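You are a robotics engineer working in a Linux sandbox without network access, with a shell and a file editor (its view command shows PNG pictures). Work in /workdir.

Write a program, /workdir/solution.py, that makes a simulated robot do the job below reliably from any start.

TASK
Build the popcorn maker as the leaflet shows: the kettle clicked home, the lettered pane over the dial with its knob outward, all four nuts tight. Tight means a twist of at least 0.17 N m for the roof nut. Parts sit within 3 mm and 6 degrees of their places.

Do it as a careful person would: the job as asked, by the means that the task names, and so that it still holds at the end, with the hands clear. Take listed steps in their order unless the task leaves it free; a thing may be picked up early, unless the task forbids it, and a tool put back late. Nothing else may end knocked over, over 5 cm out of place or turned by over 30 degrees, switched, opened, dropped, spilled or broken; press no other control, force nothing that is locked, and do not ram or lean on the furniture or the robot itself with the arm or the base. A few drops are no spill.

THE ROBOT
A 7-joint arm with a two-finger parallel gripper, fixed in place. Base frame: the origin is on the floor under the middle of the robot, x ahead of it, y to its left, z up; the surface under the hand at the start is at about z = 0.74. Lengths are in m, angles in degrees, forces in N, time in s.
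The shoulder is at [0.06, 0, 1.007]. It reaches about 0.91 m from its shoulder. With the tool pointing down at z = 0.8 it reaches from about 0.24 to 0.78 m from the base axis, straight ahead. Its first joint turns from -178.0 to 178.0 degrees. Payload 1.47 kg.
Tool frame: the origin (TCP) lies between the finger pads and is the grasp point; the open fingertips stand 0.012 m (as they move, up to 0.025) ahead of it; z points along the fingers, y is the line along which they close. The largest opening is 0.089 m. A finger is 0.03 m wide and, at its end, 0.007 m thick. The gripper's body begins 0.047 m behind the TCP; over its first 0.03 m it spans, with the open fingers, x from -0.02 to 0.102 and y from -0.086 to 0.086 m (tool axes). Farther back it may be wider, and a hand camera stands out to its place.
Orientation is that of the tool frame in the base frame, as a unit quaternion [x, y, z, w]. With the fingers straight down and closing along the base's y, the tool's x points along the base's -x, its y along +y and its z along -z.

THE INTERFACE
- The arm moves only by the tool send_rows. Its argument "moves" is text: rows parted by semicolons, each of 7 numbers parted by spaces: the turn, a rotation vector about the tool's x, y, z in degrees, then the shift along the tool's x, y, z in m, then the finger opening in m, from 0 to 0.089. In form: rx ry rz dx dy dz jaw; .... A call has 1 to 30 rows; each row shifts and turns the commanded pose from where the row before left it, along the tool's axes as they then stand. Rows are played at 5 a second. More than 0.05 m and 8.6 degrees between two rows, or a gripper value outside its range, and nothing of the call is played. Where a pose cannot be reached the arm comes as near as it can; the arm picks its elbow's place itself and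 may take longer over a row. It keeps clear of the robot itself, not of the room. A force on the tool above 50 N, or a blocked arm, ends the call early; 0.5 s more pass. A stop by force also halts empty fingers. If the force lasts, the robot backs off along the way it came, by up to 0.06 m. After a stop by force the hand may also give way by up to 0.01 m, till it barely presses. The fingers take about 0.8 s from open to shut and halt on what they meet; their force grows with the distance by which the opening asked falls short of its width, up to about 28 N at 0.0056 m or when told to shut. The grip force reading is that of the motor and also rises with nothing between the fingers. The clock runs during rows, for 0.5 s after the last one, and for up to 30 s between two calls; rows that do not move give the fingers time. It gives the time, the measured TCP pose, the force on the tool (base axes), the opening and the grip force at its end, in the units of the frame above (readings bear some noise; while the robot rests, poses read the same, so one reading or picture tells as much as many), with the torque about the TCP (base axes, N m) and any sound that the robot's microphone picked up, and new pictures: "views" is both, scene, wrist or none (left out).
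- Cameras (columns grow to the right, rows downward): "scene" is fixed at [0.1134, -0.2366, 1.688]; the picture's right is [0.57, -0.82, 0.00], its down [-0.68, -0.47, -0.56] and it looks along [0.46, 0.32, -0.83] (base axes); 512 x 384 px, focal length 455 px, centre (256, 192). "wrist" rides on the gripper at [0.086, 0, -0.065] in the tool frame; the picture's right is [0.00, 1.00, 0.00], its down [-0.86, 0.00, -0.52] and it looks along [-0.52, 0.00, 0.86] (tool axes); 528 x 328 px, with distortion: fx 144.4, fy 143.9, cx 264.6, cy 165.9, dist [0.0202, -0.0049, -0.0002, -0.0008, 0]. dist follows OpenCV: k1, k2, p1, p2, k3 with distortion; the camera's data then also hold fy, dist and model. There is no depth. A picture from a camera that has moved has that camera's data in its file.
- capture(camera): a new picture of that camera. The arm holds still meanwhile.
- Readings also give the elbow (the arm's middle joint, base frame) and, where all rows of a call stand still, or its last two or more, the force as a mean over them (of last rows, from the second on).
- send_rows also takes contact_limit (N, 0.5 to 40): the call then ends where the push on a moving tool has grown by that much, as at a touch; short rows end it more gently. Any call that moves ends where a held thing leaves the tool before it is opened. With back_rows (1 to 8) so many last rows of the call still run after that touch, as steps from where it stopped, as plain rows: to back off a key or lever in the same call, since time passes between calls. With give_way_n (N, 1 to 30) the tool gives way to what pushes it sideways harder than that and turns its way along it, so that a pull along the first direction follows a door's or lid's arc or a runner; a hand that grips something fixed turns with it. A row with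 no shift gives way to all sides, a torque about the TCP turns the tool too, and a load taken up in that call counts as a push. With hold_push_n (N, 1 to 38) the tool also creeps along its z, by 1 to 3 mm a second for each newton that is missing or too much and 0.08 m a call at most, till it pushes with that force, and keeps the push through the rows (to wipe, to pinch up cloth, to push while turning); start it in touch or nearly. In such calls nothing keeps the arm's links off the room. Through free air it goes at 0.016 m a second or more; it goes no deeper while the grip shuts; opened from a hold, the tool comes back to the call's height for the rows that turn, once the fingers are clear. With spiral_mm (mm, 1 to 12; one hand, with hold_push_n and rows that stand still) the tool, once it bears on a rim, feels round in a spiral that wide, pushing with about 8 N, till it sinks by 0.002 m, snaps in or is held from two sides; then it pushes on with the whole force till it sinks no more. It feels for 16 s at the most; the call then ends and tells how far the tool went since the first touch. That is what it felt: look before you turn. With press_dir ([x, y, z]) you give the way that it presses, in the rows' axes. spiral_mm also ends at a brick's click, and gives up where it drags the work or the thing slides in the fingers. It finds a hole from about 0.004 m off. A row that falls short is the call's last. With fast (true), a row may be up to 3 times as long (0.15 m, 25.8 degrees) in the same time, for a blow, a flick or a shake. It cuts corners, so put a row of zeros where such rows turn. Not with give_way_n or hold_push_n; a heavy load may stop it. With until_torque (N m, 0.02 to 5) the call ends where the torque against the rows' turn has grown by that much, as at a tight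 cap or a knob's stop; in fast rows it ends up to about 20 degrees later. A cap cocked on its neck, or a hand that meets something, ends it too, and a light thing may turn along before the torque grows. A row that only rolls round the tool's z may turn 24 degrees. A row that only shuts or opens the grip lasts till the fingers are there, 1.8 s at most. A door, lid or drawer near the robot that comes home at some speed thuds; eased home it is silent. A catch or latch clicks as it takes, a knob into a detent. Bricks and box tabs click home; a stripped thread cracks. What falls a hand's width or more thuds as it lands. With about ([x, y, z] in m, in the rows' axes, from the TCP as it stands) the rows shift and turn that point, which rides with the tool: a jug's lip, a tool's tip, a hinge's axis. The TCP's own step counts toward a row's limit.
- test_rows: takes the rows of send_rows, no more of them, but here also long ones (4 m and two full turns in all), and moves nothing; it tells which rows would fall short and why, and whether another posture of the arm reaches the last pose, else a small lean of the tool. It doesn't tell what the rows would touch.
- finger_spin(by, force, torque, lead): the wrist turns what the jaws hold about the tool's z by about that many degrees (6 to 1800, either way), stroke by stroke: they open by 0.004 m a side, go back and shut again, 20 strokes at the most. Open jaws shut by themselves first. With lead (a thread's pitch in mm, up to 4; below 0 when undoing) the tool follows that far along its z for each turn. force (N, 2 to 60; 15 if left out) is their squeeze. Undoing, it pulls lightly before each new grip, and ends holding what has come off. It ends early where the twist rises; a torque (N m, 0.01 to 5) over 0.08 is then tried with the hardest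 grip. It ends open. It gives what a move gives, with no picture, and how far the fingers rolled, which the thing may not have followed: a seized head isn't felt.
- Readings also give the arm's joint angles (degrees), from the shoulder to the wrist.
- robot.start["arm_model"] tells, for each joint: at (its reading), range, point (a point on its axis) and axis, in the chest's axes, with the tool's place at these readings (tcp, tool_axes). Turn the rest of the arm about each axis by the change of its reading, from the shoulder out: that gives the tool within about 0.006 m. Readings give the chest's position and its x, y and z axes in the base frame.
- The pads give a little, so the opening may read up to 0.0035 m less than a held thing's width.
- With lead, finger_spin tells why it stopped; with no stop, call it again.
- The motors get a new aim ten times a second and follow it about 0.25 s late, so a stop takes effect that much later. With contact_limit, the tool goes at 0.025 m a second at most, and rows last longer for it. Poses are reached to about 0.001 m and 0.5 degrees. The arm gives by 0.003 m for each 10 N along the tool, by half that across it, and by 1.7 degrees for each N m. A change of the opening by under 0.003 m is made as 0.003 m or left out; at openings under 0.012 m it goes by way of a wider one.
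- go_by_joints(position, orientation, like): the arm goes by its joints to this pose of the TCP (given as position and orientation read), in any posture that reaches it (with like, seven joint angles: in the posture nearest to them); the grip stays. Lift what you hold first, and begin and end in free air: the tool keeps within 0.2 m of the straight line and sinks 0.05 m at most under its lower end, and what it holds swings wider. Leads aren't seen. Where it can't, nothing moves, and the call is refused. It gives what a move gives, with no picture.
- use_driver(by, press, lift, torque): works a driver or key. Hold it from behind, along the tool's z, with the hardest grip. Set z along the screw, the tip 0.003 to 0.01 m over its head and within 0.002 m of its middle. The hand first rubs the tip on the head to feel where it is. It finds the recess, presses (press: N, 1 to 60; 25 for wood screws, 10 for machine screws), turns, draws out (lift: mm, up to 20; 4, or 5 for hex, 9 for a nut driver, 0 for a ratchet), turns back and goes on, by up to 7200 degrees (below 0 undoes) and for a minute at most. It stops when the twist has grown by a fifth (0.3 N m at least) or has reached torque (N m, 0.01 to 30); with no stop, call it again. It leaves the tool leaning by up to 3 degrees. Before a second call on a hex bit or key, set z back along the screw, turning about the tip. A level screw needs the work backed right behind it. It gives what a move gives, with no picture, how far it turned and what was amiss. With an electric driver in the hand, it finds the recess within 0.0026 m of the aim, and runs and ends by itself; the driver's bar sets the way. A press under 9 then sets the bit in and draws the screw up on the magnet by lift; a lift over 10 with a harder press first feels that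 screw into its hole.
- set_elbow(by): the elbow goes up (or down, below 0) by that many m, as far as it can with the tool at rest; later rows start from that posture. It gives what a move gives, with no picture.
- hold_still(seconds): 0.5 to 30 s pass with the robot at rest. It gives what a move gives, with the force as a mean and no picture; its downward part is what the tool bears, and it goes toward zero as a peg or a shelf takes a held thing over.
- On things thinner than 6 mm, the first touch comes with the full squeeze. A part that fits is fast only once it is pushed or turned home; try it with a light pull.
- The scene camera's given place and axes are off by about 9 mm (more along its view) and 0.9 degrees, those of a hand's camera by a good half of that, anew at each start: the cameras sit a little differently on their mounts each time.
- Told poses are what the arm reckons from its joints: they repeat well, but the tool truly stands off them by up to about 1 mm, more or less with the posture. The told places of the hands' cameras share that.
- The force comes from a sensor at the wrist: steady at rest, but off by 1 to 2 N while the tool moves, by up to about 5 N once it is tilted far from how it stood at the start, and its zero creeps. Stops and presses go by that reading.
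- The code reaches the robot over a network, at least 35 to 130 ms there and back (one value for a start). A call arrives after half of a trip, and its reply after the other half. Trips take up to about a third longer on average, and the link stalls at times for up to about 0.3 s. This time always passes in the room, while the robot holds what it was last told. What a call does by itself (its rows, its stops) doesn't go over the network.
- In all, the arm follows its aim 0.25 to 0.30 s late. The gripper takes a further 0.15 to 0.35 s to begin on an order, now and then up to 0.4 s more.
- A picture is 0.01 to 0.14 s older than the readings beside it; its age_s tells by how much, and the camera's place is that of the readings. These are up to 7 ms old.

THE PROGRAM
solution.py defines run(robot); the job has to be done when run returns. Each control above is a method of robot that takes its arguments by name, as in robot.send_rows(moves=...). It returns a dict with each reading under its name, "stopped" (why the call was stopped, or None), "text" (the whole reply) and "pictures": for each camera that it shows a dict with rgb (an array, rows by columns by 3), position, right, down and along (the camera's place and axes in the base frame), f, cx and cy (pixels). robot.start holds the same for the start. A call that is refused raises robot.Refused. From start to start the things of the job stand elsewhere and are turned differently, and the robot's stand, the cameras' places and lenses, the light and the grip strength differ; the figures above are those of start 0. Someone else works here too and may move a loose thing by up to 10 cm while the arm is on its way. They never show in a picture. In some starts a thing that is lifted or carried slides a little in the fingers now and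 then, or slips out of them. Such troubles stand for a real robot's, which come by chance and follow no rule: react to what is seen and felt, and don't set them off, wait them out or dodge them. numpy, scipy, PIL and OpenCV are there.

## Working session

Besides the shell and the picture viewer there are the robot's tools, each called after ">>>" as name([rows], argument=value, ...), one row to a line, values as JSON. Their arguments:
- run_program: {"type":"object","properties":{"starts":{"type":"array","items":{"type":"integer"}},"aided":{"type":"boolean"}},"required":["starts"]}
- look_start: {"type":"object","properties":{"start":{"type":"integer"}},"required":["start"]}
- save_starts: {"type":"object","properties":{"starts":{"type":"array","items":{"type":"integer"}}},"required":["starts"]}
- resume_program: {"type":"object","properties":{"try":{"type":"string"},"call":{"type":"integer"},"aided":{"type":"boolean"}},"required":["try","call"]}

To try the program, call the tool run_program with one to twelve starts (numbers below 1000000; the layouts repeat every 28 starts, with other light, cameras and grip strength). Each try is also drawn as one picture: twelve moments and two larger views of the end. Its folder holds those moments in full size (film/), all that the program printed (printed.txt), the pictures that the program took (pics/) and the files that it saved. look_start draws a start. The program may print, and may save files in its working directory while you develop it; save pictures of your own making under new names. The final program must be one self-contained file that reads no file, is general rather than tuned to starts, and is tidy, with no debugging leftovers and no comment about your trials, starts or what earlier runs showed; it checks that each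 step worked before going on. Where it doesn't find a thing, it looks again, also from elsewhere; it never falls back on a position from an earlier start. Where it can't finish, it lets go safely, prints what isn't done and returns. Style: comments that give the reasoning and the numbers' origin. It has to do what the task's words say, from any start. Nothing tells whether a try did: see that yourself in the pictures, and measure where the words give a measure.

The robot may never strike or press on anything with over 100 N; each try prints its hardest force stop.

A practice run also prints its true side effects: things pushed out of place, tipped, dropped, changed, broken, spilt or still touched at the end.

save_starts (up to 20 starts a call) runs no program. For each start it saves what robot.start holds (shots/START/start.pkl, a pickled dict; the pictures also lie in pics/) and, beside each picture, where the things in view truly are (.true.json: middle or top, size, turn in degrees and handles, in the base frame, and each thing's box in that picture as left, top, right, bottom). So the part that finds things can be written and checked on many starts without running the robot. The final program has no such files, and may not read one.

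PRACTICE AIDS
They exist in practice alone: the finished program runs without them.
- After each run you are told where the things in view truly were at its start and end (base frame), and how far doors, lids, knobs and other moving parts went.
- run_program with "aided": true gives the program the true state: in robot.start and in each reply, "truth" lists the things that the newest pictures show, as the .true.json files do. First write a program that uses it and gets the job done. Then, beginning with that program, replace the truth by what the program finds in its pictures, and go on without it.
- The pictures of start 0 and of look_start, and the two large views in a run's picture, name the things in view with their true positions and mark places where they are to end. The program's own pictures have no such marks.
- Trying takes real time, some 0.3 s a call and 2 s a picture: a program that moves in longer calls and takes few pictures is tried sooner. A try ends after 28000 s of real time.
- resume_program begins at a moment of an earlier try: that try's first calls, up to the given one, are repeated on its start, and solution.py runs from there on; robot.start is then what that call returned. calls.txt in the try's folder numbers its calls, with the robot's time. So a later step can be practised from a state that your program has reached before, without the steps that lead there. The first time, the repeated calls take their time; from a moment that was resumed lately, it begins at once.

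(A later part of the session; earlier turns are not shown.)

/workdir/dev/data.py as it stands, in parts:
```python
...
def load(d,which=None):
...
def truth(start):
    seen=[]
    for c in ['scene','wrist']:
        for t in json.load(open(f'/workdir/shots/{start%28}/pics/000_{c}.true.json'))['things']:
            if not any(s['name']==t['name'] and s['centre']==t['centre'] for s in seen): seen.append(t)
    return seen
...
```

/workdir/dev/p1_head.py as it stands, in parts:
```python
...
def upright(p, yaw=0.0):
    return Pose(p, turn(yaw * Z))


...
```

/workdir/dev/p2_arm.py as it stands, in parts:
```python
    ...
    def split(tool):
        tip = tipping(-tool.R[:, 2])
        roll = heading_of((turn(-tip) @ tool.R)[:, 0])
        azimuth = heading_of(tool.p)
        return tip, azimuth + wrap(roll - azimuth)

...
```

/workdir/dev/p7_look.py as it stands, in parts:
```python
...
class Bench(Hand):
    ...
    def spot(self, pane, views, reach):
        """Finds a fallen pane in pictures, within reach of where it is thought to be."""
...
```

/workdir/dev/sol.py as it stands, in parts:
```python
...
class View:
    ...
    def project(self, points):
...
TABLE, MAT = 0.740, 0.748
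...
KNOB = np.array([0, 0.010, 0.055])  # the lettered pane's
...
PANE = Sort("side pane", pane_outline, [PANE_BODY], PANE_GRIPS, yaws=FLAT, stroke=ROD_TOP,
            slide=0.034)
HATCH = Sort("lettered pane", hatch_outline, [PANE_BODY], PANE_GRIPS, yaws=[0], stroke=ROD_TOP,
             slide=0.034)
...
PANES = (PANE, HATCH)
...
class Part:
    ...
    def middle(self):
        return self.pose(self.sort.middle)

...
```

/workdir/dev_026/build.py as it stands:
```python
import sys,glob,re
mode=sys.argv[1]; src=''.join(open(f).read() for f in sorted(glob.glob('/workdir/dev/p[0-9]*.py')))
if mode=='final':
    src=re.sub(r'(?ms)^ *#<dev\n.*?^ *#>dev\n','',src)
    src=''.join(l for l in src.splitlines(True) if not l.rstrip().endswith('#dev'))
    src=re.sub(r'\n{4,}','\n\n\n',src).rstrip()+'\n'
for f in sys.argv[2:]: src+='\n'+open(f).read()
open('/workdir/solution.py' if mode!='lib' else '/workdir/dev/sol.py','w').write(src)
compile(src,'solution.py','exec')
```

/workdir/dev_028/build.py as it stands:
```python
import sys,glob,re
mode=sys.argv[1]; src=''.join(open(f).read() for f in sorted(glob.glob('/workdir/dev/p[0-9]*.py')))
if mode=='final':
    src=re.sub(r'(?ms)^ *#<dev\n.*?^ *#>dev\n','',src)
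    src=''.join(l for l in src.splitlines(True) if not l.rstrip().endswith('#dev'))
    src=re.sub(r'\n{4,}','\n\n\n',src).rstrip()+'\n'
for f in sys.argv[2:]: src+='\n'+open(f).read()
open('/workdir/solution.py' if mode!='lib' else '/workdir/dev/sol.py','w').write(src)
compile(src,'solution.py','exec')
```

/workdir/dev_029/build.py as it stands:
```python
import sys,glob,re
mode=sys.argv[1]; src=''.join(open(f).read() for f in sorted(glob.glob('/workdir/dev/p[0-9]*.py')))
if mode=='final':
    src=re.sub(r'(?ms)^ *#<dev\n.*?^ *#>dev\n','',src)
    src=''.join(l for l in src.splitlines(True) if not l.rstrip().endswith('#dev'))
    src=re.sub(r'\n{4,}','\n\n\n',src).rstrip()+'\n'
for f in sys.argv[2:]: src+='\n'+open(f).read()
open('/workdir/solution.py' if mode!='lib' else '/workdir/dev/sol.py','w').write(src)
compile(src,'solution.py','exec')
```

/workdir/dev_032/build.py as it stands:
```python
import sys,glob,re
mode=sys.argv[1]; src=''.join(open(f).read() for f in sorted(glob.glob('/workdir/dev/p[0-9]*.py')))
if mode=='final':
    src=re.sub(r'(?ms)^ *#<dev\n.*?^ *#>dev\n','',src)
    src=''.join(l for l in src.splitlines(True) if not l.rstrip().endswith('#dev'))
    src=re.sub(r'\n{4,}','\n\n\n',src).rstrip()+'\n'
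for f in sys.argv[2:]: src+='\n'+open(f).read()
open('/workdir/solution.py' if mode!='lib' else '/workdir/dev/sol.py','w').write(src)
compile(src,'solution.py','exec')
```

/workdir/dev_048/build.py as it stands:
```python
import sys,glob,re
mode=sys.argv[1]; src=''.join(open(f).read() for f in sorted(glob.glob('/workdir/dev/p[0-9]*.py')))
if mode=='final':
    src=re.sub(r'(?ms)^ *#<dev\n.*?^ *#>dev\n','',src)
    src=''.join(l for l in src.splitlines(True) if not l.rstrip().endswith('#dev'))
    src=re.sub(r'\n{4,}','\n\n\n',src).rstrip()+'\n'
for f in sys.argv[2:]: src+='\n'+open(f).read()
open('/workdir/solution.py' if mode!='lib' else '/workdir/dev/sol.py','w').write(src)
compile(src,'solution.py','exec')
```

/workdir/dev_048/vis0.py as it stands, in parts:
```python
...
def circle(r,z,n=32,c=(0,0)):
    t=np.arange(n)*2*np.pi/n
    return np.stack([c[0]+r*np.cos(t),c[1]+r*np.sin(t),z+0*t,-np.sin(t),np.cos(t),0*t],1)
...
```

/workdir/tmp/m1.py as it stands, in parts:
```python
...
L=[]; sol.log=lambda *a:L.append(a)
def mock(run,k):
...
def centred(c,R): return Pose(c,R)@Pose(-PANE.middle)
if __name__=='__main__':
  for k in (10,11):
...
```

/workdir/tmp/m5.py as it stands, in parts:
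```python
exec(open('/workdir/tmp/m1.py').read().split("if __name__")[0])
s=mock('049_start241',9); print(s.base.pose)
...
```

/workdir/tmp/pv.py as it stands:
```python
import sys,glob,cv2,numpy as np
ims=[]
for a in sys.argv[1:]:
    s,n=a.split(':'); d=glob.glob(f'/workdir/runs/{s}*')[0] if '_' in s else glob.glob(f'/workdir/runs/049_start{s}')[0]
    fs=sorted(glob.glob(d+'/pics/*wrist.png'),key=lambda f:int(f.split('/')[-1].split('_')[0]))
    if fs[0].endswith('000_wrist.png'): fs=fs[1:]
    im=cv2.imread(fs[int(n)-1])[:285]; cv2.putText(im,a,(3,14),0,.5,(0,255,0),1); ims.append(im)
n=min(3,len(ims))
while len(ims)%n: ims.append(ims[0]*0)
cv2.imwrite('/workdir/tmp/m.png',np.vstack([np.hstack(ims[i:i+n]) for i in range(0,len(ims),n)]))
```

View /workdir/tmp/m.png

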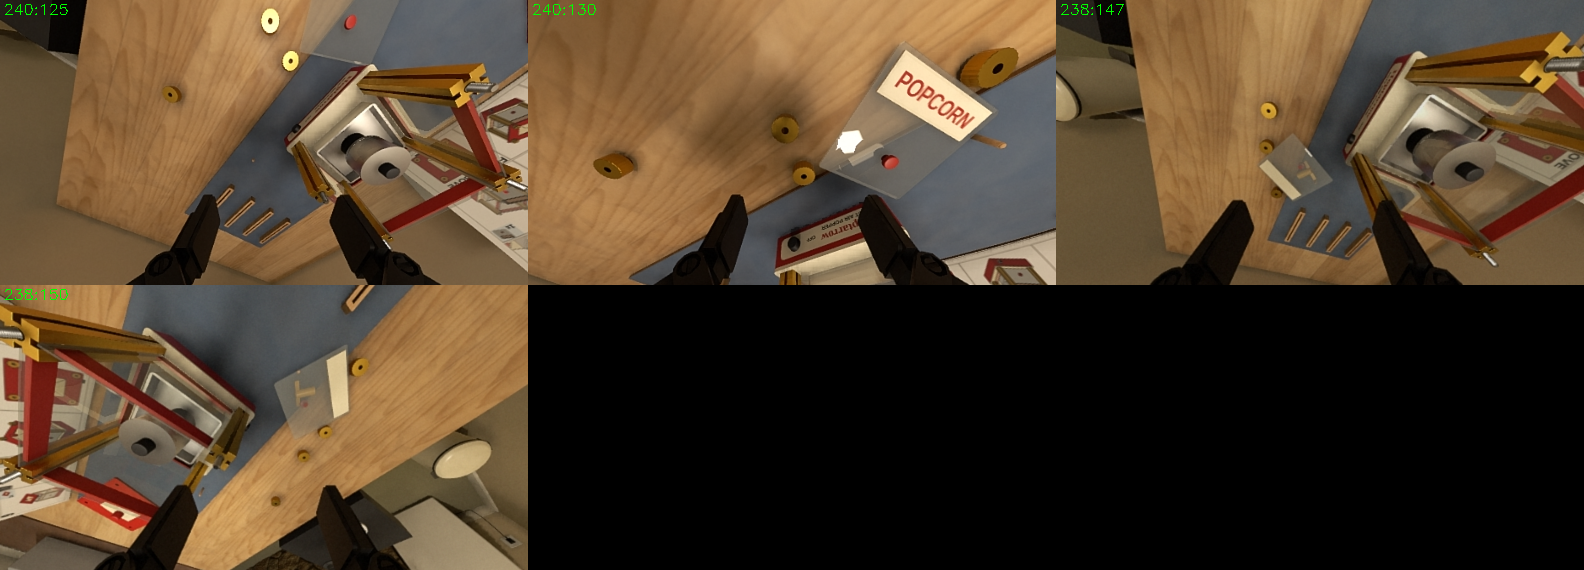

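```bash
cd /workdir && python3 dev/build.py lib && cat > tmp/k1.py <<'EOF'
exec(open('/workdir/tmp/m1.py').read().split("if __name__")[0])
s=mock('049_start240',10); V=load('049_start240',range(123,133))
pane=[p for p in s.parts if p.sort is HATCH][0]; pane.rack=None; pane.pose=upright((.487,.204,MAT))
print(s.spot(pane,V[5:],(.2,.2)),pane.pose,pane.middle(),pane.pose.R[:,1])
ims=[]
for v in V:
    uv=v.project(pane.pose([KNOB]))[0]
    if not(0<uv[0]<528 and 0<uv[1]<328): continue
    S=8; M=np.array([[S,0,200-S*uv[0]],[0,S,200-S*uv[1]]]); im=cv2.warpAffine(np.ascontiguousarray(v.rgb[...,::-1]).astype(np.uint8),M,(400,400),flags=cv2.INTER_CUBIC)
    for y,c in ((.0015,(0,255,0)),(.0135,(255,0,0))):
        pts=pane.pose([(0.006*np.cos(a),y,.055+.006*np.sin(a)) for a in np.linspace(0,6.28,16)])
        for p in v.project(pts)@M[:,:2].T+M[:,2]: cv2.circle(im,(int(p[0]),int(p[1])),1,c,-1)
    cv2.putText(im,str(v.number),(3,14),0,.5,(0,255,0),1); ims.append(im)
while len(ims)%4: ims.append(ims[0]*0)
cv2.imwrite('tmp/m.png',np.vstack([np.hstack(ims[i:i+4]) for i in range(0,len(ims),4)]))
print([t for t in truth(240) if 'hatch' in t['name']])
EOF
python3 tmp/k1.py
```

```text
Traceback (most recent call last):
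  File "/workdir/tmp/k1.py", line 3, in <module>
    pane=[p for p in s.parts if p.sort is HATCH][0]; pane.rack=None; pane.pose=upright((.487,.204,MAT))
         ~~~~~~~~~~~~~~~~~~~~~~~~~~~~~~~~~~~~~~~^^^
IndexError: list index out of range
```

View /workdir/tmp/m.png

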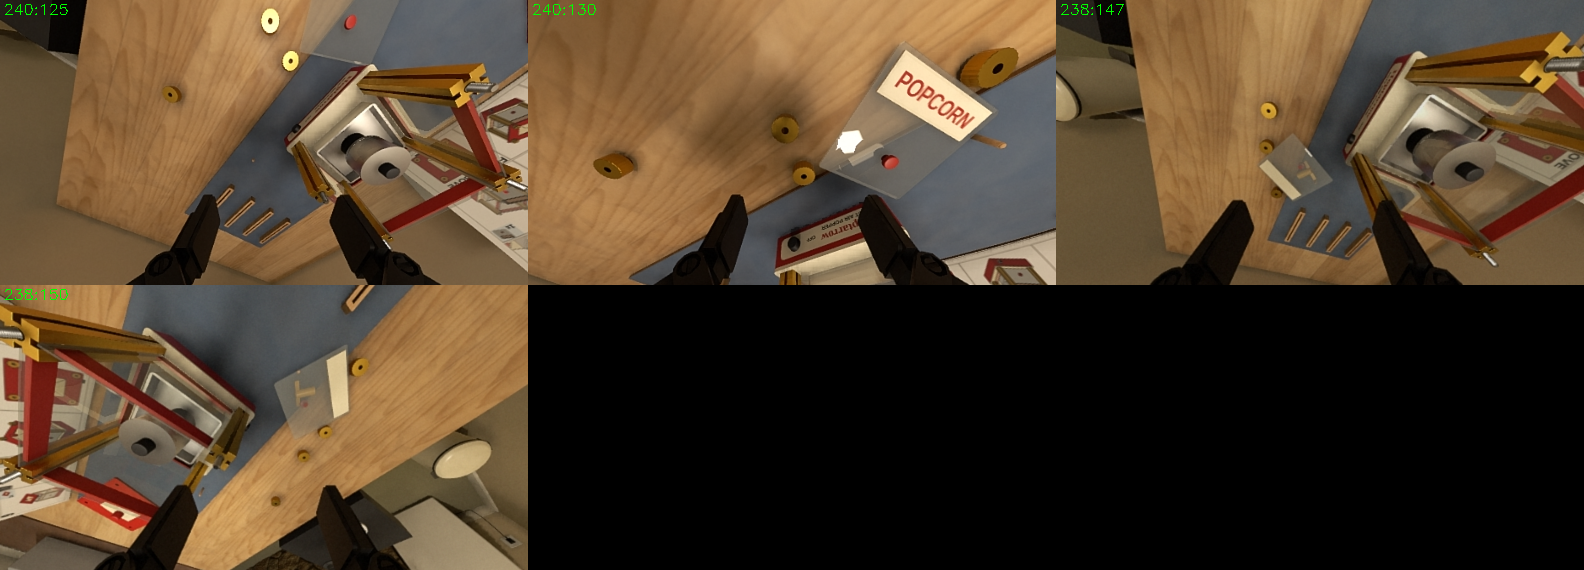

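```bash
cd /workdir && sed -i "s/s=mock('049_start240',10)/s=mock('049_start240',11)/; s/pane=\[p for p in s.parts if p.sort is HATCH\]\[0\]/pane=[p for p in s.parts if p.sort in PANES and not p.built][0]; pane.sort=HATCH/" tmp/k1.py && python3 tmp/k1.py
```

```text
0.5236729763411014 <0.5170 0.1523 0.7501 yaw 30.1 tilt 89.8> [0.4871 0.2038 0.7503] [ 0.0117  0.0103 -0.9999]
[{'name': 'hatch pane', 'centre': [0.525, -0.23, 0.807], 'size': [0.117, 0.015, 0.119], 'yaw': -90.0, 'tilt': 2, 'foot_top_z': [0.747, 0.867], 'box': [338, 137, 361, 180]}]
```

View /workdir/tmp/m.png

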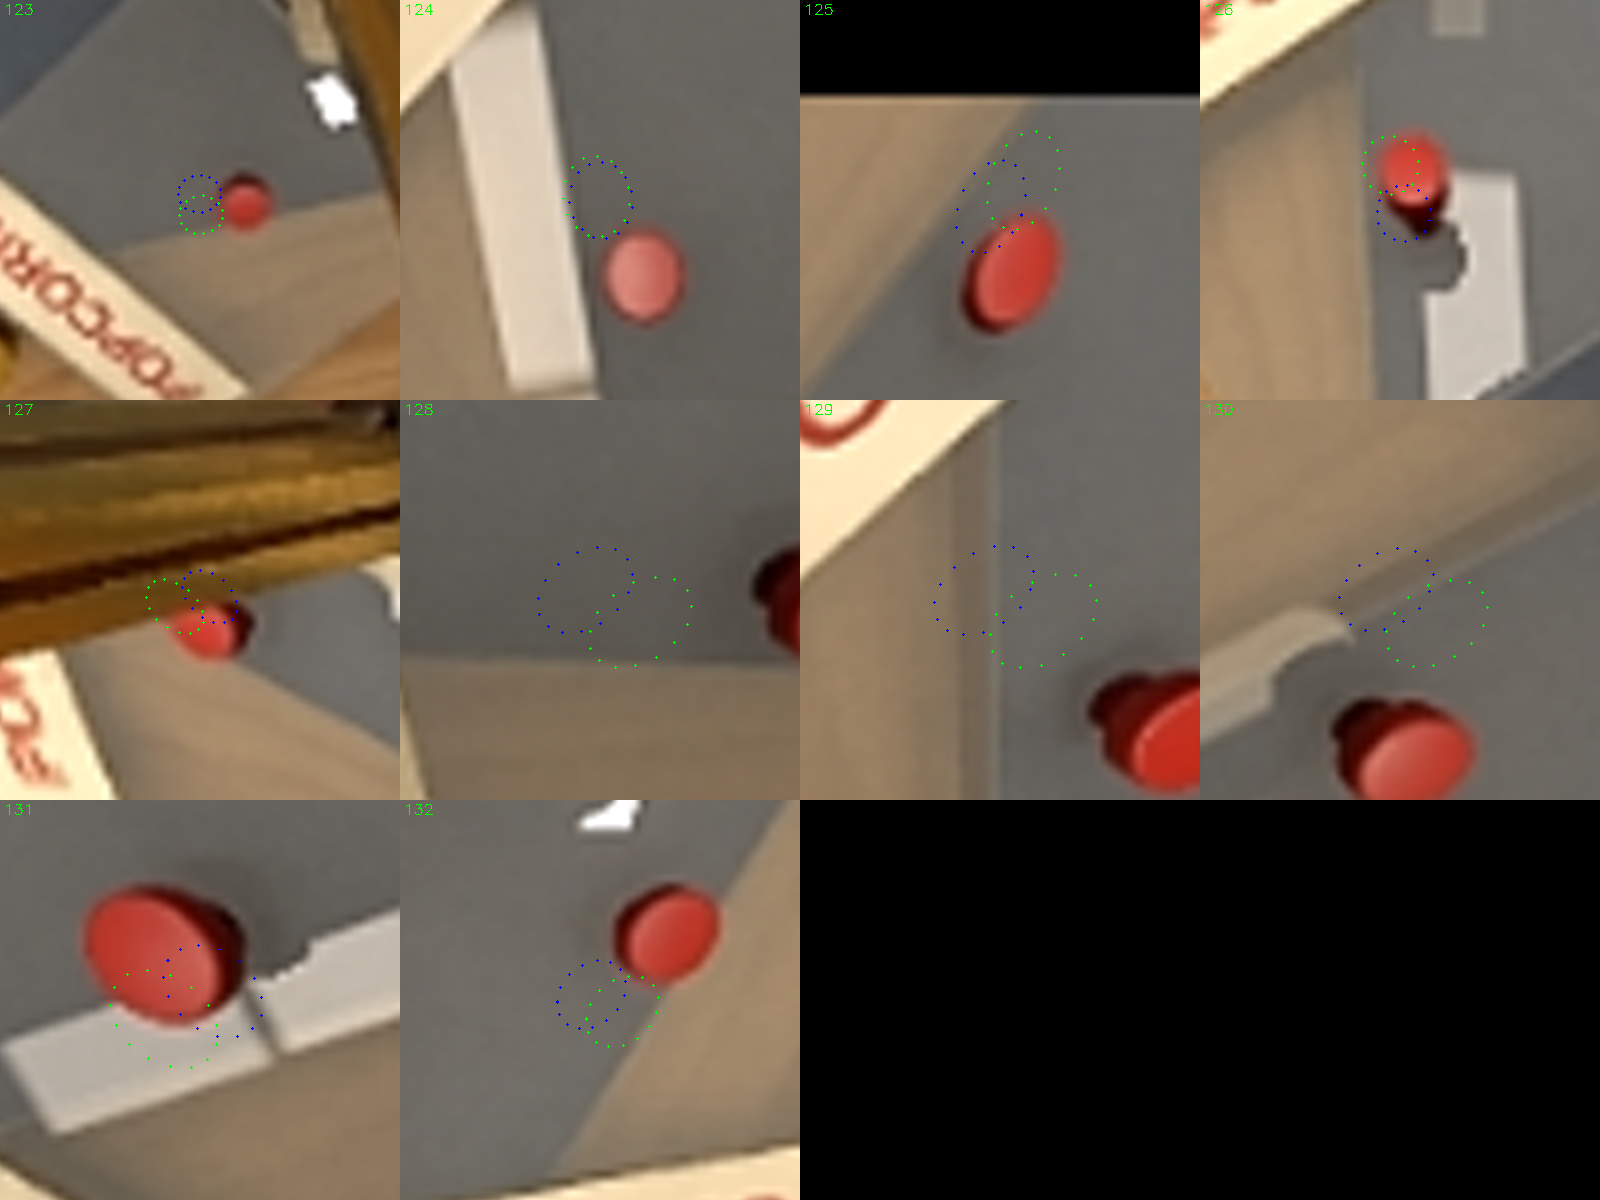

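```bash
cd /workdir && cat > tmp/k2.py <<'EOF'
exec(open('/workdir/tmp/k1.py').read().split("ims=[]")[0])
from scipy.optimize import least_squares
obs={123:(246,203),124:(243,277),125:(215,270),126:(213,170),130:(218,358),131:(153,155),132:(274,134)}
def res(p):
    r=[]
    for v in V:
        if v.number in obs:
            uv=v.project(pane.pose([KNOB]))[0]+(np.array(obs[v.number])-200)/8
            r+=list(v.project(pane.pose([p]))[0]-uv)
    return r
x=least_squares(res,KNOB); print(x.x,np.round(x.fun,1))
for views in (V[:5],V[5:],V):
    pane.pose=upright((.487,.204,MAT)); print(s.spot(pane,views,(.2,.2)),pane.pose,pane.middle(),pane.pose.R[:,1],L[-2])
EOF
python3 tmp/k2.py; sed -n '/^def colour/,/^def grain/p' dev/p3_vision.py; sed -n '/^def likeness/,/^def overlap/p' dev/p3_vision.py
```

```text
0.5236729763411014 <0.5170 0.1523 0.7501 yaw 30.1 tilt 89.8> [0.4871 0.2038 0.7503] [ 0.0117  0.0103 -0.9999]
[ 0.     -0.0121  0.0403] [-0.2  0.4  0.2 -0.4  0.8  0.1  0.1 -0.1 -1.1  0.9  0.5  0.5 -0.5  0.7]
0.30390948177776617 <0.5375 0.2321 0.7497 yaw 120.4 tilt 89.8> [0.4862 0.2021 0.7499] [-0.0006 -0.0045 -1.    ] ('   stray', 'lettered pane', [0.3, 0.29, 0.21, 0.19, 0.16, 0.16, 0.15, 0.15, 0.15, 0.14])
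0.5236729763411014 <0.5170 0.1523 0.7501 yaw 30.1 tilt 89.8> [0.4871 0.2038 0.7503] [ 0.0117  0.0103 -0.9999] ('   stray', 'lettered pane', [0.52, 0.37, 0.27, 0.18, 0.17, 0.17, 0.15, 0.15, 0.15, 0.13])
0.33973882067271555 <0.5377 0.2322 0.7503 yaw 120.4 tilt 90.7> [0.4863 0.2022 0.7496] [ 0.0128  0.0013 -0.9999] ('   stray', 'lettered pane', [0.34, 0.22, 0.16, 0.16, 0.16, 0.15, 0.15, 0.14, 0.14, 0.11])
def colour(rgb, name):
    """How surely pixels have a colour, by the logs of red over green and blue over green.

    These measure about 0.3 and -1.2 on brass, 1.3 and -0.4 on red paint, -0.05 and 0 on the
    mat, 0.3 and -0.5 on wood, and 0.1 and -0.25 on the pale deck and on paper. Light and
    camera shift them by up to 0.07; shade hardly does.
    """
    logs = np.log(rgb.clip(0) + 4)
    red, blue = logs[..., 0] - logs[..., 1], logs[..., 2] - logs[..., 1]

    def over(value, limit, blur=0.1):
        return np.clip(0.5 + (value - limit) / blur, 0, 1)

    if name == "brass":
        # Wood in deep shade is as yellow as bright brass, but dark brass is yellower still.
        return over(-blue, np.interp(rgb[..., 1], (50, 150), (1.2, 0.72)), 0.2) * over(-red, -0.9)
    if name == "red":
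        return over(red, 0.75, 0.3)
    if name == "mat":
        return over(blue - red, -0.15)
    warm, bright = (0.22, 4.6) if name == "cream" else (0.1, 4.4)
    return over(red - blue, warm) * over(blue - red, -0.58) * over(logs[..., 1], bright, 0.3)


def grain(rgb):
def likeness(views, outline, pose, shifts=((0, 0, 0),)):
    """The mean strength of the pictures' edges along an outline, for each shift of its pose."""
    total = count = 0
    for view in views:
        edges = placed(outline(pose.inverse()(view.camera.p)), pose)
        across = (in_picture(view, edges)[1] @ (1j, 1)) ** 2
        pixels = view.project(edges[:, :3] + np.array(shifts)[:, None])
        seen, shown = view.sample(pixels, view.grain, cv2.INTER_LINEAR), view.shows(pixels)
        total += ((seen[..., 0] * across.real + seen[..., 1] * across.imag) * shown).mean(1)
        count += shown.mean(1)
    return total / np.maximum(count, 0.4 * len(views))


def overlap(views, pieces, pose, name):
```

```bash
cd /workdir && grep -c "] spot " runs/*/log.txt | grep -v ":0"; for s in 236 237 239 241 243 245 246 247; do echo == $s; grep "] spot \|retrieve\|TRUTH.*pane" runs/049_start$s/log.txt | cut -c1-200 | head -9; done
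```

```text
runs/033_start225/log.txt:3
runs/034_start225/log.txt:3
runs/035_start225/log.txt:13
runs/036_start225/log.txt:2
runs/037_start225/log.txt:2
runs/038_start225/log.txt:1
runs/039_start225/log.txt:3
runs/043_start225/log.txt:5
runs/044_start225/log.txt:2
runs/046_start225/log.txt:1
runs/047_start225/log.txt:1
runs/048_start225/log.txt:1
runs/049_start236/log.txt:7
runs/049_start237/log.txt:7
runs/049_start238/log.txt:5
runs/049_start239/log.txt:5
runs/049_start240/log.txt:2
runs/049_start241/log.txt:14
runs/049_start243/log.txt:7
runs/049_start245/log.txt:1
runs/049_start246/log.txt:1
runs/049_start247/log.txt:1
== 236
[1290s c653 p187] TRUTH [('side pane', [0.629, -0.011, 0.857], 0), ('side pane', [0.678, -0.087, 0.749], 90), ('side pane', [0.596, -0.263, 0.807], 5), ('hatch pane', [0.525, -0.263, 0.807], 5)]
[1338s c681 p198] spot side pane (array([ 0.6778, -0.0872,  0.7491]), <0.6771 -0.0277 0.7488 yaw 0.7 tilt 89.7>) 0.5900
[1368s c692 p203] spot side pane (array([ 0.6777, -0.0874,  0.7484]), <0.6767 -0.0280 0.7478 yaw 1.0 tilt 89.4>) 0.6500
[1368s c692 p203] retrieve inf None
[1482s c745 p212] spot side pane (array([ 0.6777, -0.0874,  0.7486]), <0.6767 -0.0279 0.7476 yaw -179.0 tilt 89.0>) 0.6700
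[1482s c745 p212] retrieve inf None
[1520s c759 p217] spot side pane (array([ 0.6776, -0.0872,  0.7487]), <0.6764 -0.0278 0.7475 yaw 1.1 tilt 88.8>) 0.6600
[1520s c759 p217] retrieve inf None
[1610s c792 p230] spot side pane (array([ 0.6778, -0.0878,  0.7486]), <0.6769 -0.0283 0.7484 yaw 0.9 tilt 89.8>) 0.6500
== 237
[1057s c587 p141] TRUTH [('side pane', [0.628, -0.028, 0.857], 0), ('side pane', [0.775, -0.129, 0.748], 94), ('side pane', [0.594, -0.28, 0.807], 5), ('hatch pane', [0.523, -0.28, 0.807], 5)]
[1104s c613 p152] spot side pane (array([ 0.7759, -0.1286,  0.7475]), <0.8185 -0.1697 0.7418 yaw -133.6 tilt 84.5>) 0.6400
[1131s c624 p157] spot side pane (array([ 0.7751, -0.1285,  0.7475]), <0.8174 -0.1701 0.7434 yaw 45.7 tilt 86.0>) 0.7300
[1131s c624 p157] retrieve inf None
[1235s c674 p166] spot side pane (array([ 0.775 , -0.1287,  0.7478]), <0.8175 -0.1700 0.7440 yaw 46.0 tilt 86.3>) 0.7500
[1235s c674 p166] retrieve inf None
[1273s c688 p171] spot side pane (array([ 0.7751, -0.1285,  0.7477]), <0.8176 -0.1701 0.7440 yaw -134.2 tilt 86.5>) 0.7500
[1273s c688 p171] retrieve inf None
[1356s c721 p184] spot side pane (array([ 0.7751, -0.1288,  0.7474]), <0.8173 -0.1705 0.7432 yaw -134.4 tilt 86.0>) 0.7500
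== 239
[1023s c527 p136] TRUTH [('side pane', [0.662, -0.224, 0.823], 7), ('side pane', [0.658, -0.28, 0.807], 5), ('side pane', [0.593, -0.28, 0.807], 5), ('hatch pane', [0.522, -0.28, 0.807], 5)]
[1091s c565 p150] spot side pane (array([ 0.6619, -0.2244,  0.822 ]), <0.6690 -0.2224 0.7629 yaw -74.6 tilt 7.1>) 0.5600
[1126s c577 p155] spot side pane (array([ 0.6622, -0.2243,  0.8225]), <0.6693 -0.2223 0.7635 yaw -74.5 tilt 7.1>) 0.5700
[1239s c617 p168] spot side pane (array([ 0.6637, -0.2241,  0.8225]), <0.6702 -0.2224 0.7634 yaw -75.5 tilt 6.5>) 0.5500
[1348s c657 p181] spot side pane (array([ 0.6633, -0.2241,  0.8229]), <0.6694 -0.2226 0.7637 yaw -76.7 tilt 6.1>) 0.5300
[1443s c697 p194] spot side pane (array([ 0.664 , -0.2244,  0.8227]), <0.6693 -0.2233 0.7635 yaw -78.0 tilt 5.2>) 0.5300
== 241
[965s c490 p120] TRUTH [('side pane', [0.52, -0.149, 0.755], 96), ('side pane', [0.658, -0.28, 0.807], 5), ('side pane', [0.593, -0.28, 0.807], 5), ('hatch pane', [0.524, -0.28, 0.807], 3)]
[1027s c523 p134] spot side pane (array([ 0.5212, -0.149 ,  0.7536]), <0.5239 -0.2079 0.7459 yaw -177.4 tilt 82.6>) 0.6100
[1060s c535 p139] spot side pane (array([ 0.521 , -0.15  ,  0.7536]), <0.5234 -0.2091 0.7467 yaw -177.7 tilt 83.4>) 0.7400
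[1060s c535 p139] retrieve 12.9800 ('scoop', <0.4563 -0.1247 0.7594 yaw -62.5 tilt 86.8>, array([-0.03 ,  0.   ,  0.119]), (np.float64(0.027999999999999997),))
[1400s c747 p162] spot side pane (array([ 0.6932, -0.2799,  0.8066]), <0.6931 -0.2204 0.8059 yaw -0.7 tilt 89.3>) 0.7700
[1426s c758 p167] spot side pane (array([ 0.6921, -0.2801,  0.808 ]), <0.6921 -0.2206 0.8077 yaw 179.7 tilt 89.7>) 0.7200
[1426s c758 p167] retrieve 5.5500 ('pick', <0.6589 -0.2281 0.8487 yaw 57.7 tilt 123.0>, array([0.0585, 0.    , 0.119 ]), ())
[1527s c794 p180] spot side pane (array([ 0.6924, -0.28  ,  0.8079]), <0.6925 -0.2205 0.8077 yaw 179.8 tilt 89.9>) 0.6600
[1527s c794 p180] retrieve inf None
== 243
[980s c523 p124] TRUTH [('side pane', [0.627, -0.031, 0.857], 0), ('side pane', [0.475, 0.127, 0.749], 95), ('side pane', [0.593, -0.28, 0.807], 5), ('hatch pane', [0.523, -0.28, 0.807], 5)]
[1029s c549 p135] spot side pane (array([0.4755, 0.1264, 0.7453]), <0.4226 0.1528 0.7385 yaw -116.3 tilt 83.4>) 0.5300
[1059s c560 p140] spot side pane (array([0.4758, 0.127 , 0.7455]), <0.4231 0.1538 0.7387 yaw -116.6 tilt 83.4>) 0.5900
[1059s c560 p140] retrieve inf None
[1174s c612 p149] spot side pane (array([0.4758, 0.1272, 0.7456]), <0.4230 0.1539 0.7390 yaw 63.5 tilt 83.6>) 0.6300
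[1174s c612 p149] retrieve inf None
[1215s c627 p154] spot side pane (array([0.4756, 0.1271, 0.746 ]), <0.4228 0.1538 0.7397 yaw 63.4 tilt 83.9>) 0.6300
[1215s c627 p154] retrieve inf None
[1307s c661 p167] spot side pane (array([0.4754, 0.1271, 0.7458]), <0.4226 0.1536 0.7390 yaw -116.4 tilt 83.4>) 0.6200
== 245
[776s c441 p106] TRUTH [('side pane', [0.762, -0.385, 0.759], 93), ('side pane', [0.658, -0.38, 0.807], 5), ('side pane', [0.593, -0.38, 0.807], 5), ('hatch pane', [0.522, -0.38, 0.807], 5)]
[841s c479 p120] spot side pane (array([ 0.7617, -0.3184,  0.7796]), <0.7923 -0.2821 0.7437 yaw 118.2 tilt 52.9>) 0.2300
== 246
[931s c460 p132] TRUTH [('side pane', [0.647, -0.051, 0.805], 17), ('side pane', [0.658, -0.28, 0.807], 5), ('side pane', [0.593, -0.28, 0.807], 5), ('hatch pane', [0.522, -0.28, 0.807], 5)]
[1000s c499 p146] spot side pane (array([ 0.6381, -0.0085,  0.8738]), <0.6268 -0.0308 0.8198 yaw -5.6 tilt 24.8>) 0.1800
== 247
[762s c436 p91] TRUTH [('side pane', [0.636, -0.04, 0.857], 0), ('side pane', [0.668, -0.279, 0.807], 5), ('side pane', [0.594, -0.28, 0.807], 5), ('hatch pane', [0.523, -0.28, 0.807], 5)]
[809s c461 p102] spot side pane (array([ 0.667 , -0.2797,  0.8058]), <0.6612 -0.2798 0.7466 yaw 90.1 tilt 5.6>) 0.4200
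```

```bash
cd /workdir && sed -i 's/^KNOB = .*/KNOB = np.array([0, 0.011, 0.040])  # the middle of the cap of the lettered pane'"'"'s knob/' dev/p4_parts.py && python3 dev/build.py lib && python3 tmp/pv.py 246:142 246:143 246:144 246:145 246:146 239:153
```

```text
(no output)
```

View /workdir/tmp/m.png

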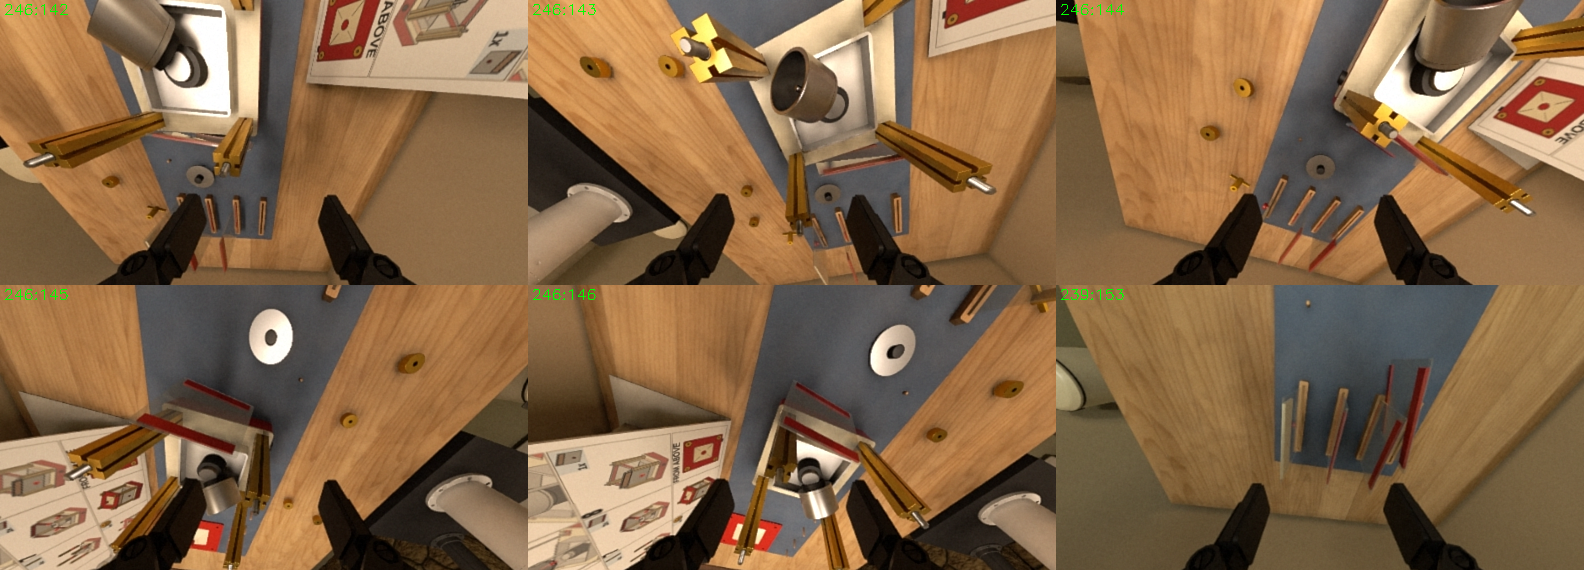

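```bash
cd /workdir && cat > tmp/f1.py <<'EOF'
exec(open('/workdir/tmp/m1.py').read().split("if __name__")[0])
CASES=[(236,9,198,PANE,(.678,-.087,.749)),(237,9,152,PANE,(.775,-.129,.748)),(238,11,149,HATCH,(.474,-.214,.760)),(238,11,154,HATCH,(.474,-.214,.760)),(239,8,150,PANE,(.662,-.224,.823)),
 (240,11,127,HATCH,(.487,.204,.75)),(240,11,132,HATCH,(.487,.204,.75)),(241,8,134,PANE,(.52,-.149,.755)),(241,8,162,PANE,(.692,-.28,.807)),(243,9,135,PANE,(.475,.127,.746)),(245,8,120,PANE,(.762,-.385,.759)),(246,8,146,PANE,(.647,-.051,.805)),(247,9,102,PANE,(.668,-.279,.807))]
sel=[int(a) for a in sys.argv[1:]]
for st,k,p,sort,c in CASES:
    if sel and st not in sel: continue
    s=mock(f'049_start{st}',k); V=load(f'049_start{st}',range(p-4,p+1))
    loose=[q for q in s.parts if q.sort in PANES and not q.built]
    pane=max(loose,key=lambda q:q.pose.p[0]); pane.sort=sort; pane.rack=None; pane.pose=upright((*np.mean([v.camera.p for v in V],0)[:2],MAT))
    t0=time.time(); sc=s.spot(pane,V,(.2,.2))
    print(st,p,round(sc,2),np.round((pane.middle()-c)*1e3),pane.pose,np.round(pane.pose.R[2],2),L[-2][2][:4],f'{time.time()-t0:.1f}s',flush=True)
EOF
python3 tmp/f1.py; sed -n '/^class View/,/^def colour/p' dev/p3_vision.py
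```

```text
236 198 0.59 [-0. -0.  4.] <0.6770 -0.0280 0.7500 yaw 0.8 tilt 87.5> [-0.01  1.    0.04] [0.59, 0.59, 0.59, 0.39] 3.2s
237 152 0.63 [0. 1. 2.] <0.8177 -0.1694 0.7460 yaw 46.1 tilt 85.9> [-0.03 -1.    0.07] [0.63, 0.63, 0.63, 0.32] 3.1s
238 149 0.44 [-34. -71.   6.] <0.4175 -0.3394 0.7539 yaw -25.0 tilt 78.7> [ 0.21 -0.96  0.2 ] [0.44, 0.35, 0.31, 0.22] 1.8s
238 154 0.42 [ 1. -1.  0.] <0.5004 -0.1614 0.7693 yaw 153.3 tilt 98.9> [-0.16 -0.98 -0.15] [0.42, 0.42, 0.37, 0.37] 1.6s
239 150 0.57 [-0. -0. -1.] <0.6690 -0.2224 0.7629 yaw -74.5 tilt 7.1> [-0.    0.12  0.99] [0.57, 0.57, 0.53, 0.45] 3.2s
240 127 0.24 [  71. -118.   57.] <0.5579 0.0863 0.7480 yaw 0.0 tilt 0.0> [0. 0. 1.] [0.24, 0.24, 0.24, 0.15] 1.7s
240 132 0.72 [ 0. -0.  0.] <0.5170 0.1523 0.7501 yaw -149.9 tilt 89.8> [-0.02  1.    0.  ] [0.72, 0.37, 0.18, 0.15] 1.8s
241 134 0.61 [1. 0. 2.] <0.5238 -0.2079 0.7497 yaw -177.4 tilt 82.6> [0.   0.99 0.13] [0.61, 0.61, 0.61, 0.48] 3.2s
241 162 0.73 [0. 0. 1.] <0.6919 -0.2204 0.8074 yaw -0.6 tilt 89.3> [-0.77  0.63  0.01] [0.73, 0.73, 0.73, 0.36] 3.1s
243 135 0.53 [ 0. -1.  4.] <0.4225 0.1528 0.7434 yaw 63.7 tilt 83.4> [0.03 0.99 0.12] [0.53, 0.33, 0.29, 0.28] 3.1s
245 120 0.21 [-129.  310.   48.] <0.6331 -0.0749 0.7480 yaw 0.0 tilt 0.0> [0. 0. 1.] [0.21, 0.19, 0.19, 0.18] 3.2s
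246 146 0.4 [-0.  2.  2.] <0.6445 -0.0670 0.7498 yaw -6.4 tilt 17.5> [-0.   -0.3   0.95] [0.4, 0.32, 0.32, 0.19] 3.0s
247 102 0.43 [-0. -1.  2.] <0.6624 -0.2796 0.7495 yaw 90.2 tilt 5.0> [-0.    0.09  1.  ] [0.43, 0.36, 0.31, 0.24] 3.2s
class View:
    """One picture of the hand camera, with its place corrected by the mount's error."""

    def __init__(self, picture, tcp, gap, mount):
        self.rgb = picture["rgb"].astype(np.float32)
        self.focal = np.array([picture["f"], picture["fy"]])
        self.centre = np.array([picture["cx"], picture["cy"]])
        self.distortion = np.array(picture["dist"], float)
        u, _, vt = np.linalg.svd(np.transpose([picture[k] for k in ("right", "down", "along")]))
        # The camera's axes are told more finely than the tool's, so take those from the
        # picture; the place comes from the arm, so that eye and hand share one frame.
        self.tool = Pose(tcp, u @ vt @ CAMERA.R.T)
        self.told = self.tool @ CAMERA
        self.gap = gap
        self.mount_at(mount)
        self.mask_hand()
        slopes = grain(self.rgb)
        self.grain = np.stack([slopes.real, slopes.imag], -1).astype(np.float32)

    def mount_at(self, mount):
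        self.camera = self.told @ Pose(mount[:3], turn(mount[3:]))
        return self

    def mask_hand(self):
        """Marks in `free` the pixels that the hand itself does not cover."""
        self.free = np.zeros(self.rgb.shape[:2], np.uint8)
        self.free[3:-3, 3:-3] = 1
        boxes = hand_boxes(self.gap)
        for box in (boxes[0], *boxes[6:]):
            self.hide(self.tool(corners(box + [[-0.0015], [0.0015]])))
        self.free[285:] = 0  # from this row on there is only the gripper's body

    def hide(self, points, mask=None):
        hull = cv2.convexHull(np.round(self.project(points)).astype(np.int32))
        cv2.fillConvexPoly(self.free if mask is None else mask, hull, 0)

    def project(self, points):
        seen = (np.asarray(points, float) - self.camera.p) @ self.camera.R
        depth = np.maximum(seen[..., 2], 1e-3)
        x, y = seen[..., 0] / depth, seen[..., 1] / depth
        k1, k2, p1, p2, _ = self.distortion
        r = np.minimum(x * x + y * y, 5.0)  # the lens model holds only within the picture
        k = 1 + k1 * r + k2 * r * r
        x, y = np.clip(x, -9, 9), np.clip(y, -9, 9)
        bent = [x * k + 2 * p1 * x * y + p2 * (r + 2 * x * x),
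                y * k + 2 * p2 * x * y + p1 * (r + 2 * y * y)]
        return self.centre + self.focal * np.stack(bent, -1)

    def sample(self, pixels, image=None, how=cv2.INTER_CUBIC):
        pixels = np.atleast_2d(pixels).astype(np.float32)
        grid = pixels if pixels.ndim == 3 else pixels[None]
        values = cv2.remap(self.rgb if image is None else image, grid, None, how)
        return values if pixels.ndim == 3 else values[0]

    def shows(self, pixels):
        return self.sample(pixels, self.free, cv2.INTER_NEAREST) > 0


# An edge is an array of samples: place (3), direction (3), and a sign. Seen with the edge
# running ahead, the sign is 1 if its left is the brighter side, -1 if its right is, else 0.

def line(a, b, count, sign=0):
    a, b = np.array(a, float), np.array(b, float)
    along = (np.arange(count)[:, None] + 0.5) / count
    return np.hstack([a + along * (b - a), np.tile([*unit(b - a), sign], (count, 1))])


def ring(radius, z, count, sign=0, span=(0.0, 360.0)):
    t = np.radians(span[0] + (np.arange(count) + 0.5) / count * (span[1] - span[0]))
    c, s, one = np.cos(t), np.sin(t), np.ones(count)
    return np.stack([radius * c, radius * s, z * one, -s, c, 0 * one, sign * one], 1)


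def placed(edges, pose):
    return np.hstack([pose(edges[:, :3]), edges[:, 3:6] @ pose.R.T, edges[:, 6:]])


QUARTERS = [upright((0, 0, 0), yaw) for yaw in (0, 90, 180, 270)]


def fourfold(*edges):
    return np.vstack([placed(np.vstack(edges), quarter) for quarter in QUARTERS])


def square(half, z, count, sign=0, corner=0.0):
    return fourfold(line((half, corner - half, z), (half, half - corner, z), count, sign))


def rectangle(a, b, z, count_a, count_b):
    return np.vstack([line((-a, y, z), (a, y, z), count_a) for y in (-b, b)]
                     + [line((x, -b, z), (x, b, z), count_b) for x in (-a, a)])


def shifted(edges, x, y):
    return edges + (x, y, 0, 0, 0, 0, 0)


def cylinder(radius, low, high, eye, count, sign=0, flank=3):
    """The outline of an upright cylinder as seen from `eye`."""
    toward, away = heading_of(eye), np.hypot(*eye[:2])
    if away < 1.3 * radius:
        return ring(radius, high if eye[2] > low else low, count, sign)
    half = np.degrees(np.arccos(radius / away))
    near, far = (low, high) if eye[2] > low else (high, low)
    left, right = radius * level(toward + half), radius * level(toward - half)
    if eye[2] <= low:
        sign = -sign
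    return np.vstack([ring(radius, near, count // 2, sign, (toward - half, toward + half)),
                      line(left + near * Z, left + far * Z, flank, sign),
                      ring(radius, far, count // 2, sign, (toward + half, toward + 360 - half)),
                      line(right + far * Z, right + near * Z, flank, sign)])


def in_picture(view, edges):
    """The samples' pixels, and the unit normals there that point to the edge's left."""
    pixels = view.project(edges[:, :3])
    ahead = view.project(edges[:, :3] + 1e-4 * edges[:, 3:6]) - pixels
    ahead /= np.linalg.norm(ahead, axis=1, keepdims=True) + 1e-12
    return pixels, np.stack([ahead[:, 1], -ahead[:, 0]], 1)


def find_edges(view, edges, reach):
    """For each sample, the best colour step within `reach` pixels across it, and its weight."""
    pixels, normals = in_picture(view, edges)
    offsets = np.arange(-reach - 1, reach + 1.01, 0.25)
    profile = view.sample(pixels[:, None] + offsets[None, :, None] * normals[:, None])
    change, offsets = profile[:, 4:] - profile[:, :-4], offsets[2:-2]
    slope = np.linalg.norm(change, axis=2)
    peaks = np.zeros(slope.shape, bool)
    peaks[:, 2:-2] = (slope[:, 2:-2] >= slope[:, 1:-3]) & (slope[:, 2:-2] > slope[:, 3:-1])
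    peaks &= change.sum(2) * edges[:, 6:] >= 0
    best = np.argmax(peaks * np.sqrt(slope) * np.exp(-0.5 * (offsets / reach) ** 2), 1)
    best, each = np.clip(best, 2, len(offsets) - 3), np.arange(len(edges))
    before, top, after = (slope[each, best + k] for k in (-2, 0, 2))
    vertex = 0.25 * np.clip((before - after) / np.minimum(before - 2 * top + after, -1e-6), -2, 2)
    found = pixels + (offsets[best] + vertex)[:, None] * normals
    # Grain alone gives steps of about 3 grey levels a pixel; 15 is a clear edge.
    weight = np.clip((top - 3) / 12, 0, 1) * peaks.any(1)
    shown = view.shows(pixels)
    return found, normals, weight * shown, shown


def fit_edges(model, sigma, reaches):
    """Fits parameters, 0 at first and likely within `sigma`, so that edges match pictures.

    model(x, fresh) gives [(view, edges)]; it may pick other samples only when `fresh`.
    Returns x and the share of the visible samples that lie on an edge.
    """
    sigma = np.asarray(sigma, float)
    free = np.flatnonzero(sigma)
    x = np.zeros(len(sigma))
    for reach in reaches:
        matches = [find_edges(view, edges, reach) for view, edges in model(x, True)]
        weight, shown = (np.concatenate([match[k] for match in matches]) for k in (2, 3))

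        def misses(x):
            return np.concatenate([((view.project(edges[:, :3]) - match[0]) * match[1]).sum(1)
                                   for (view, edges), match in zip(model(x, False), matches)])

        miss = misses(x)
        slopes = np.stack([(misses(x + 1e-3 * sigma * np.eye(len(x))[k]) - miss) * 1e3
                           for k in free], 1)
        step = np.zeros(len(free))
        for _ in range(6):
            # Samples far off count for little; the others are good to about 0.4 pixels.
            w = weight / (1 + ((miss + slopes @ step) / (0.3 * reach)) ** 2) ** 2 / 0.4 ** 2
            step = -np.linalg.solve(slopes.T @ (slopes * w[:, None]) + np.eye(len(free)),
                                    slopes.T @ (w * miss) + x[free] / sigma[free])
        x[free] += step * sigma[free]
    agree = (np.abs(misses(x)) < 0.7) & (weight > 0.2)
    return x, agree.sum() / max(shown.sum(), 0.3 * len(shown))


def likeness(views, outline, pose, shifts=((0, 0, 0),)):
    """The mean strength of the pictures' edges along an outline, for each shift of its pose."""
    total = count = 0
    for view in views:
        edges = placed(outline(pose.inverse()(view.camera.p)), pose)
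        across = (in_picture(view, edges)[1] @ (1j, 1)) ** 2
        pixels = view.project(edges[:, :3] + np.array(shifts)[:, None])
        seen, shown = view.sample(pixels, view.grain, cv2.INTER_LINEAR), view.shows(pixels)
        total += ((seen[..., 0] * across.real + seen[..., 1] * across.imag) * shown).mean(1)
        count += shown.mean(1)
    return total / np.maximum(count, 0.4 * len(views))


def overlap(views, pieces, pose, name):
    """How well the shadow of some convex pieces covers a patch of one colour, from 0 to 1."""
    both = either = 1e-6
    for view in views:
        hulls = [view.project(pose(piece)) for piece in pieces]
        low, high = np.vstack(hulls).min(0), np.vstack(hulls).max(0)
        cell = (high - low).max() / 32
        corner = (low + high) / 2 - 24 * cell
        shadow = np.zeros((48, 48), np.uint8)
        for hull in hulls:
            points = np.round((hull - corner) / cell * 16).astype(np.int32)
            cv2.fillConvexPoly(shadow, cv2.convexHull(points), 1, shift=4)
        pixels = corner + cell * np.dstack(np.meshgrid(np.arange(48), np.arange(48)))
        patch, shown = colour(view.sample(pixels), name), view.shows(pixels)
        both += (patch * shadow)[shown].sum()
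        either += np.maximum(patch, shadow)[shown].sum()
    return both / either


def moved(pose, x, about):
    """The pose shifted by x[:3] and turned by x[3:6] in the frame `about`."""
    return about @ Pose(x[:3], turn(x[3:6])) @ about.inverse() @ pose


def fit_pose(views, outline, pose, sigma, reaches=(3, 2, 1.5, 1.2), about=None):
    """Refines a thing's pose. outline(eye) gives its edges as seen from there, in its frame."""
    about = about or Pose(pose.p)
    samples = []

    def model(x, fresh):
        now = moved(pose, x, about)
        if fresh:
            samples[:] = [outline(now.inverse()(view.camera.p)) for view in views]
        return [(view, placed(edges, now)) for view, edges in zip(views, samples)]

    x, quality = fit_edges(model, sigma, reaches)
    return moved(pose, x, about), quality
```

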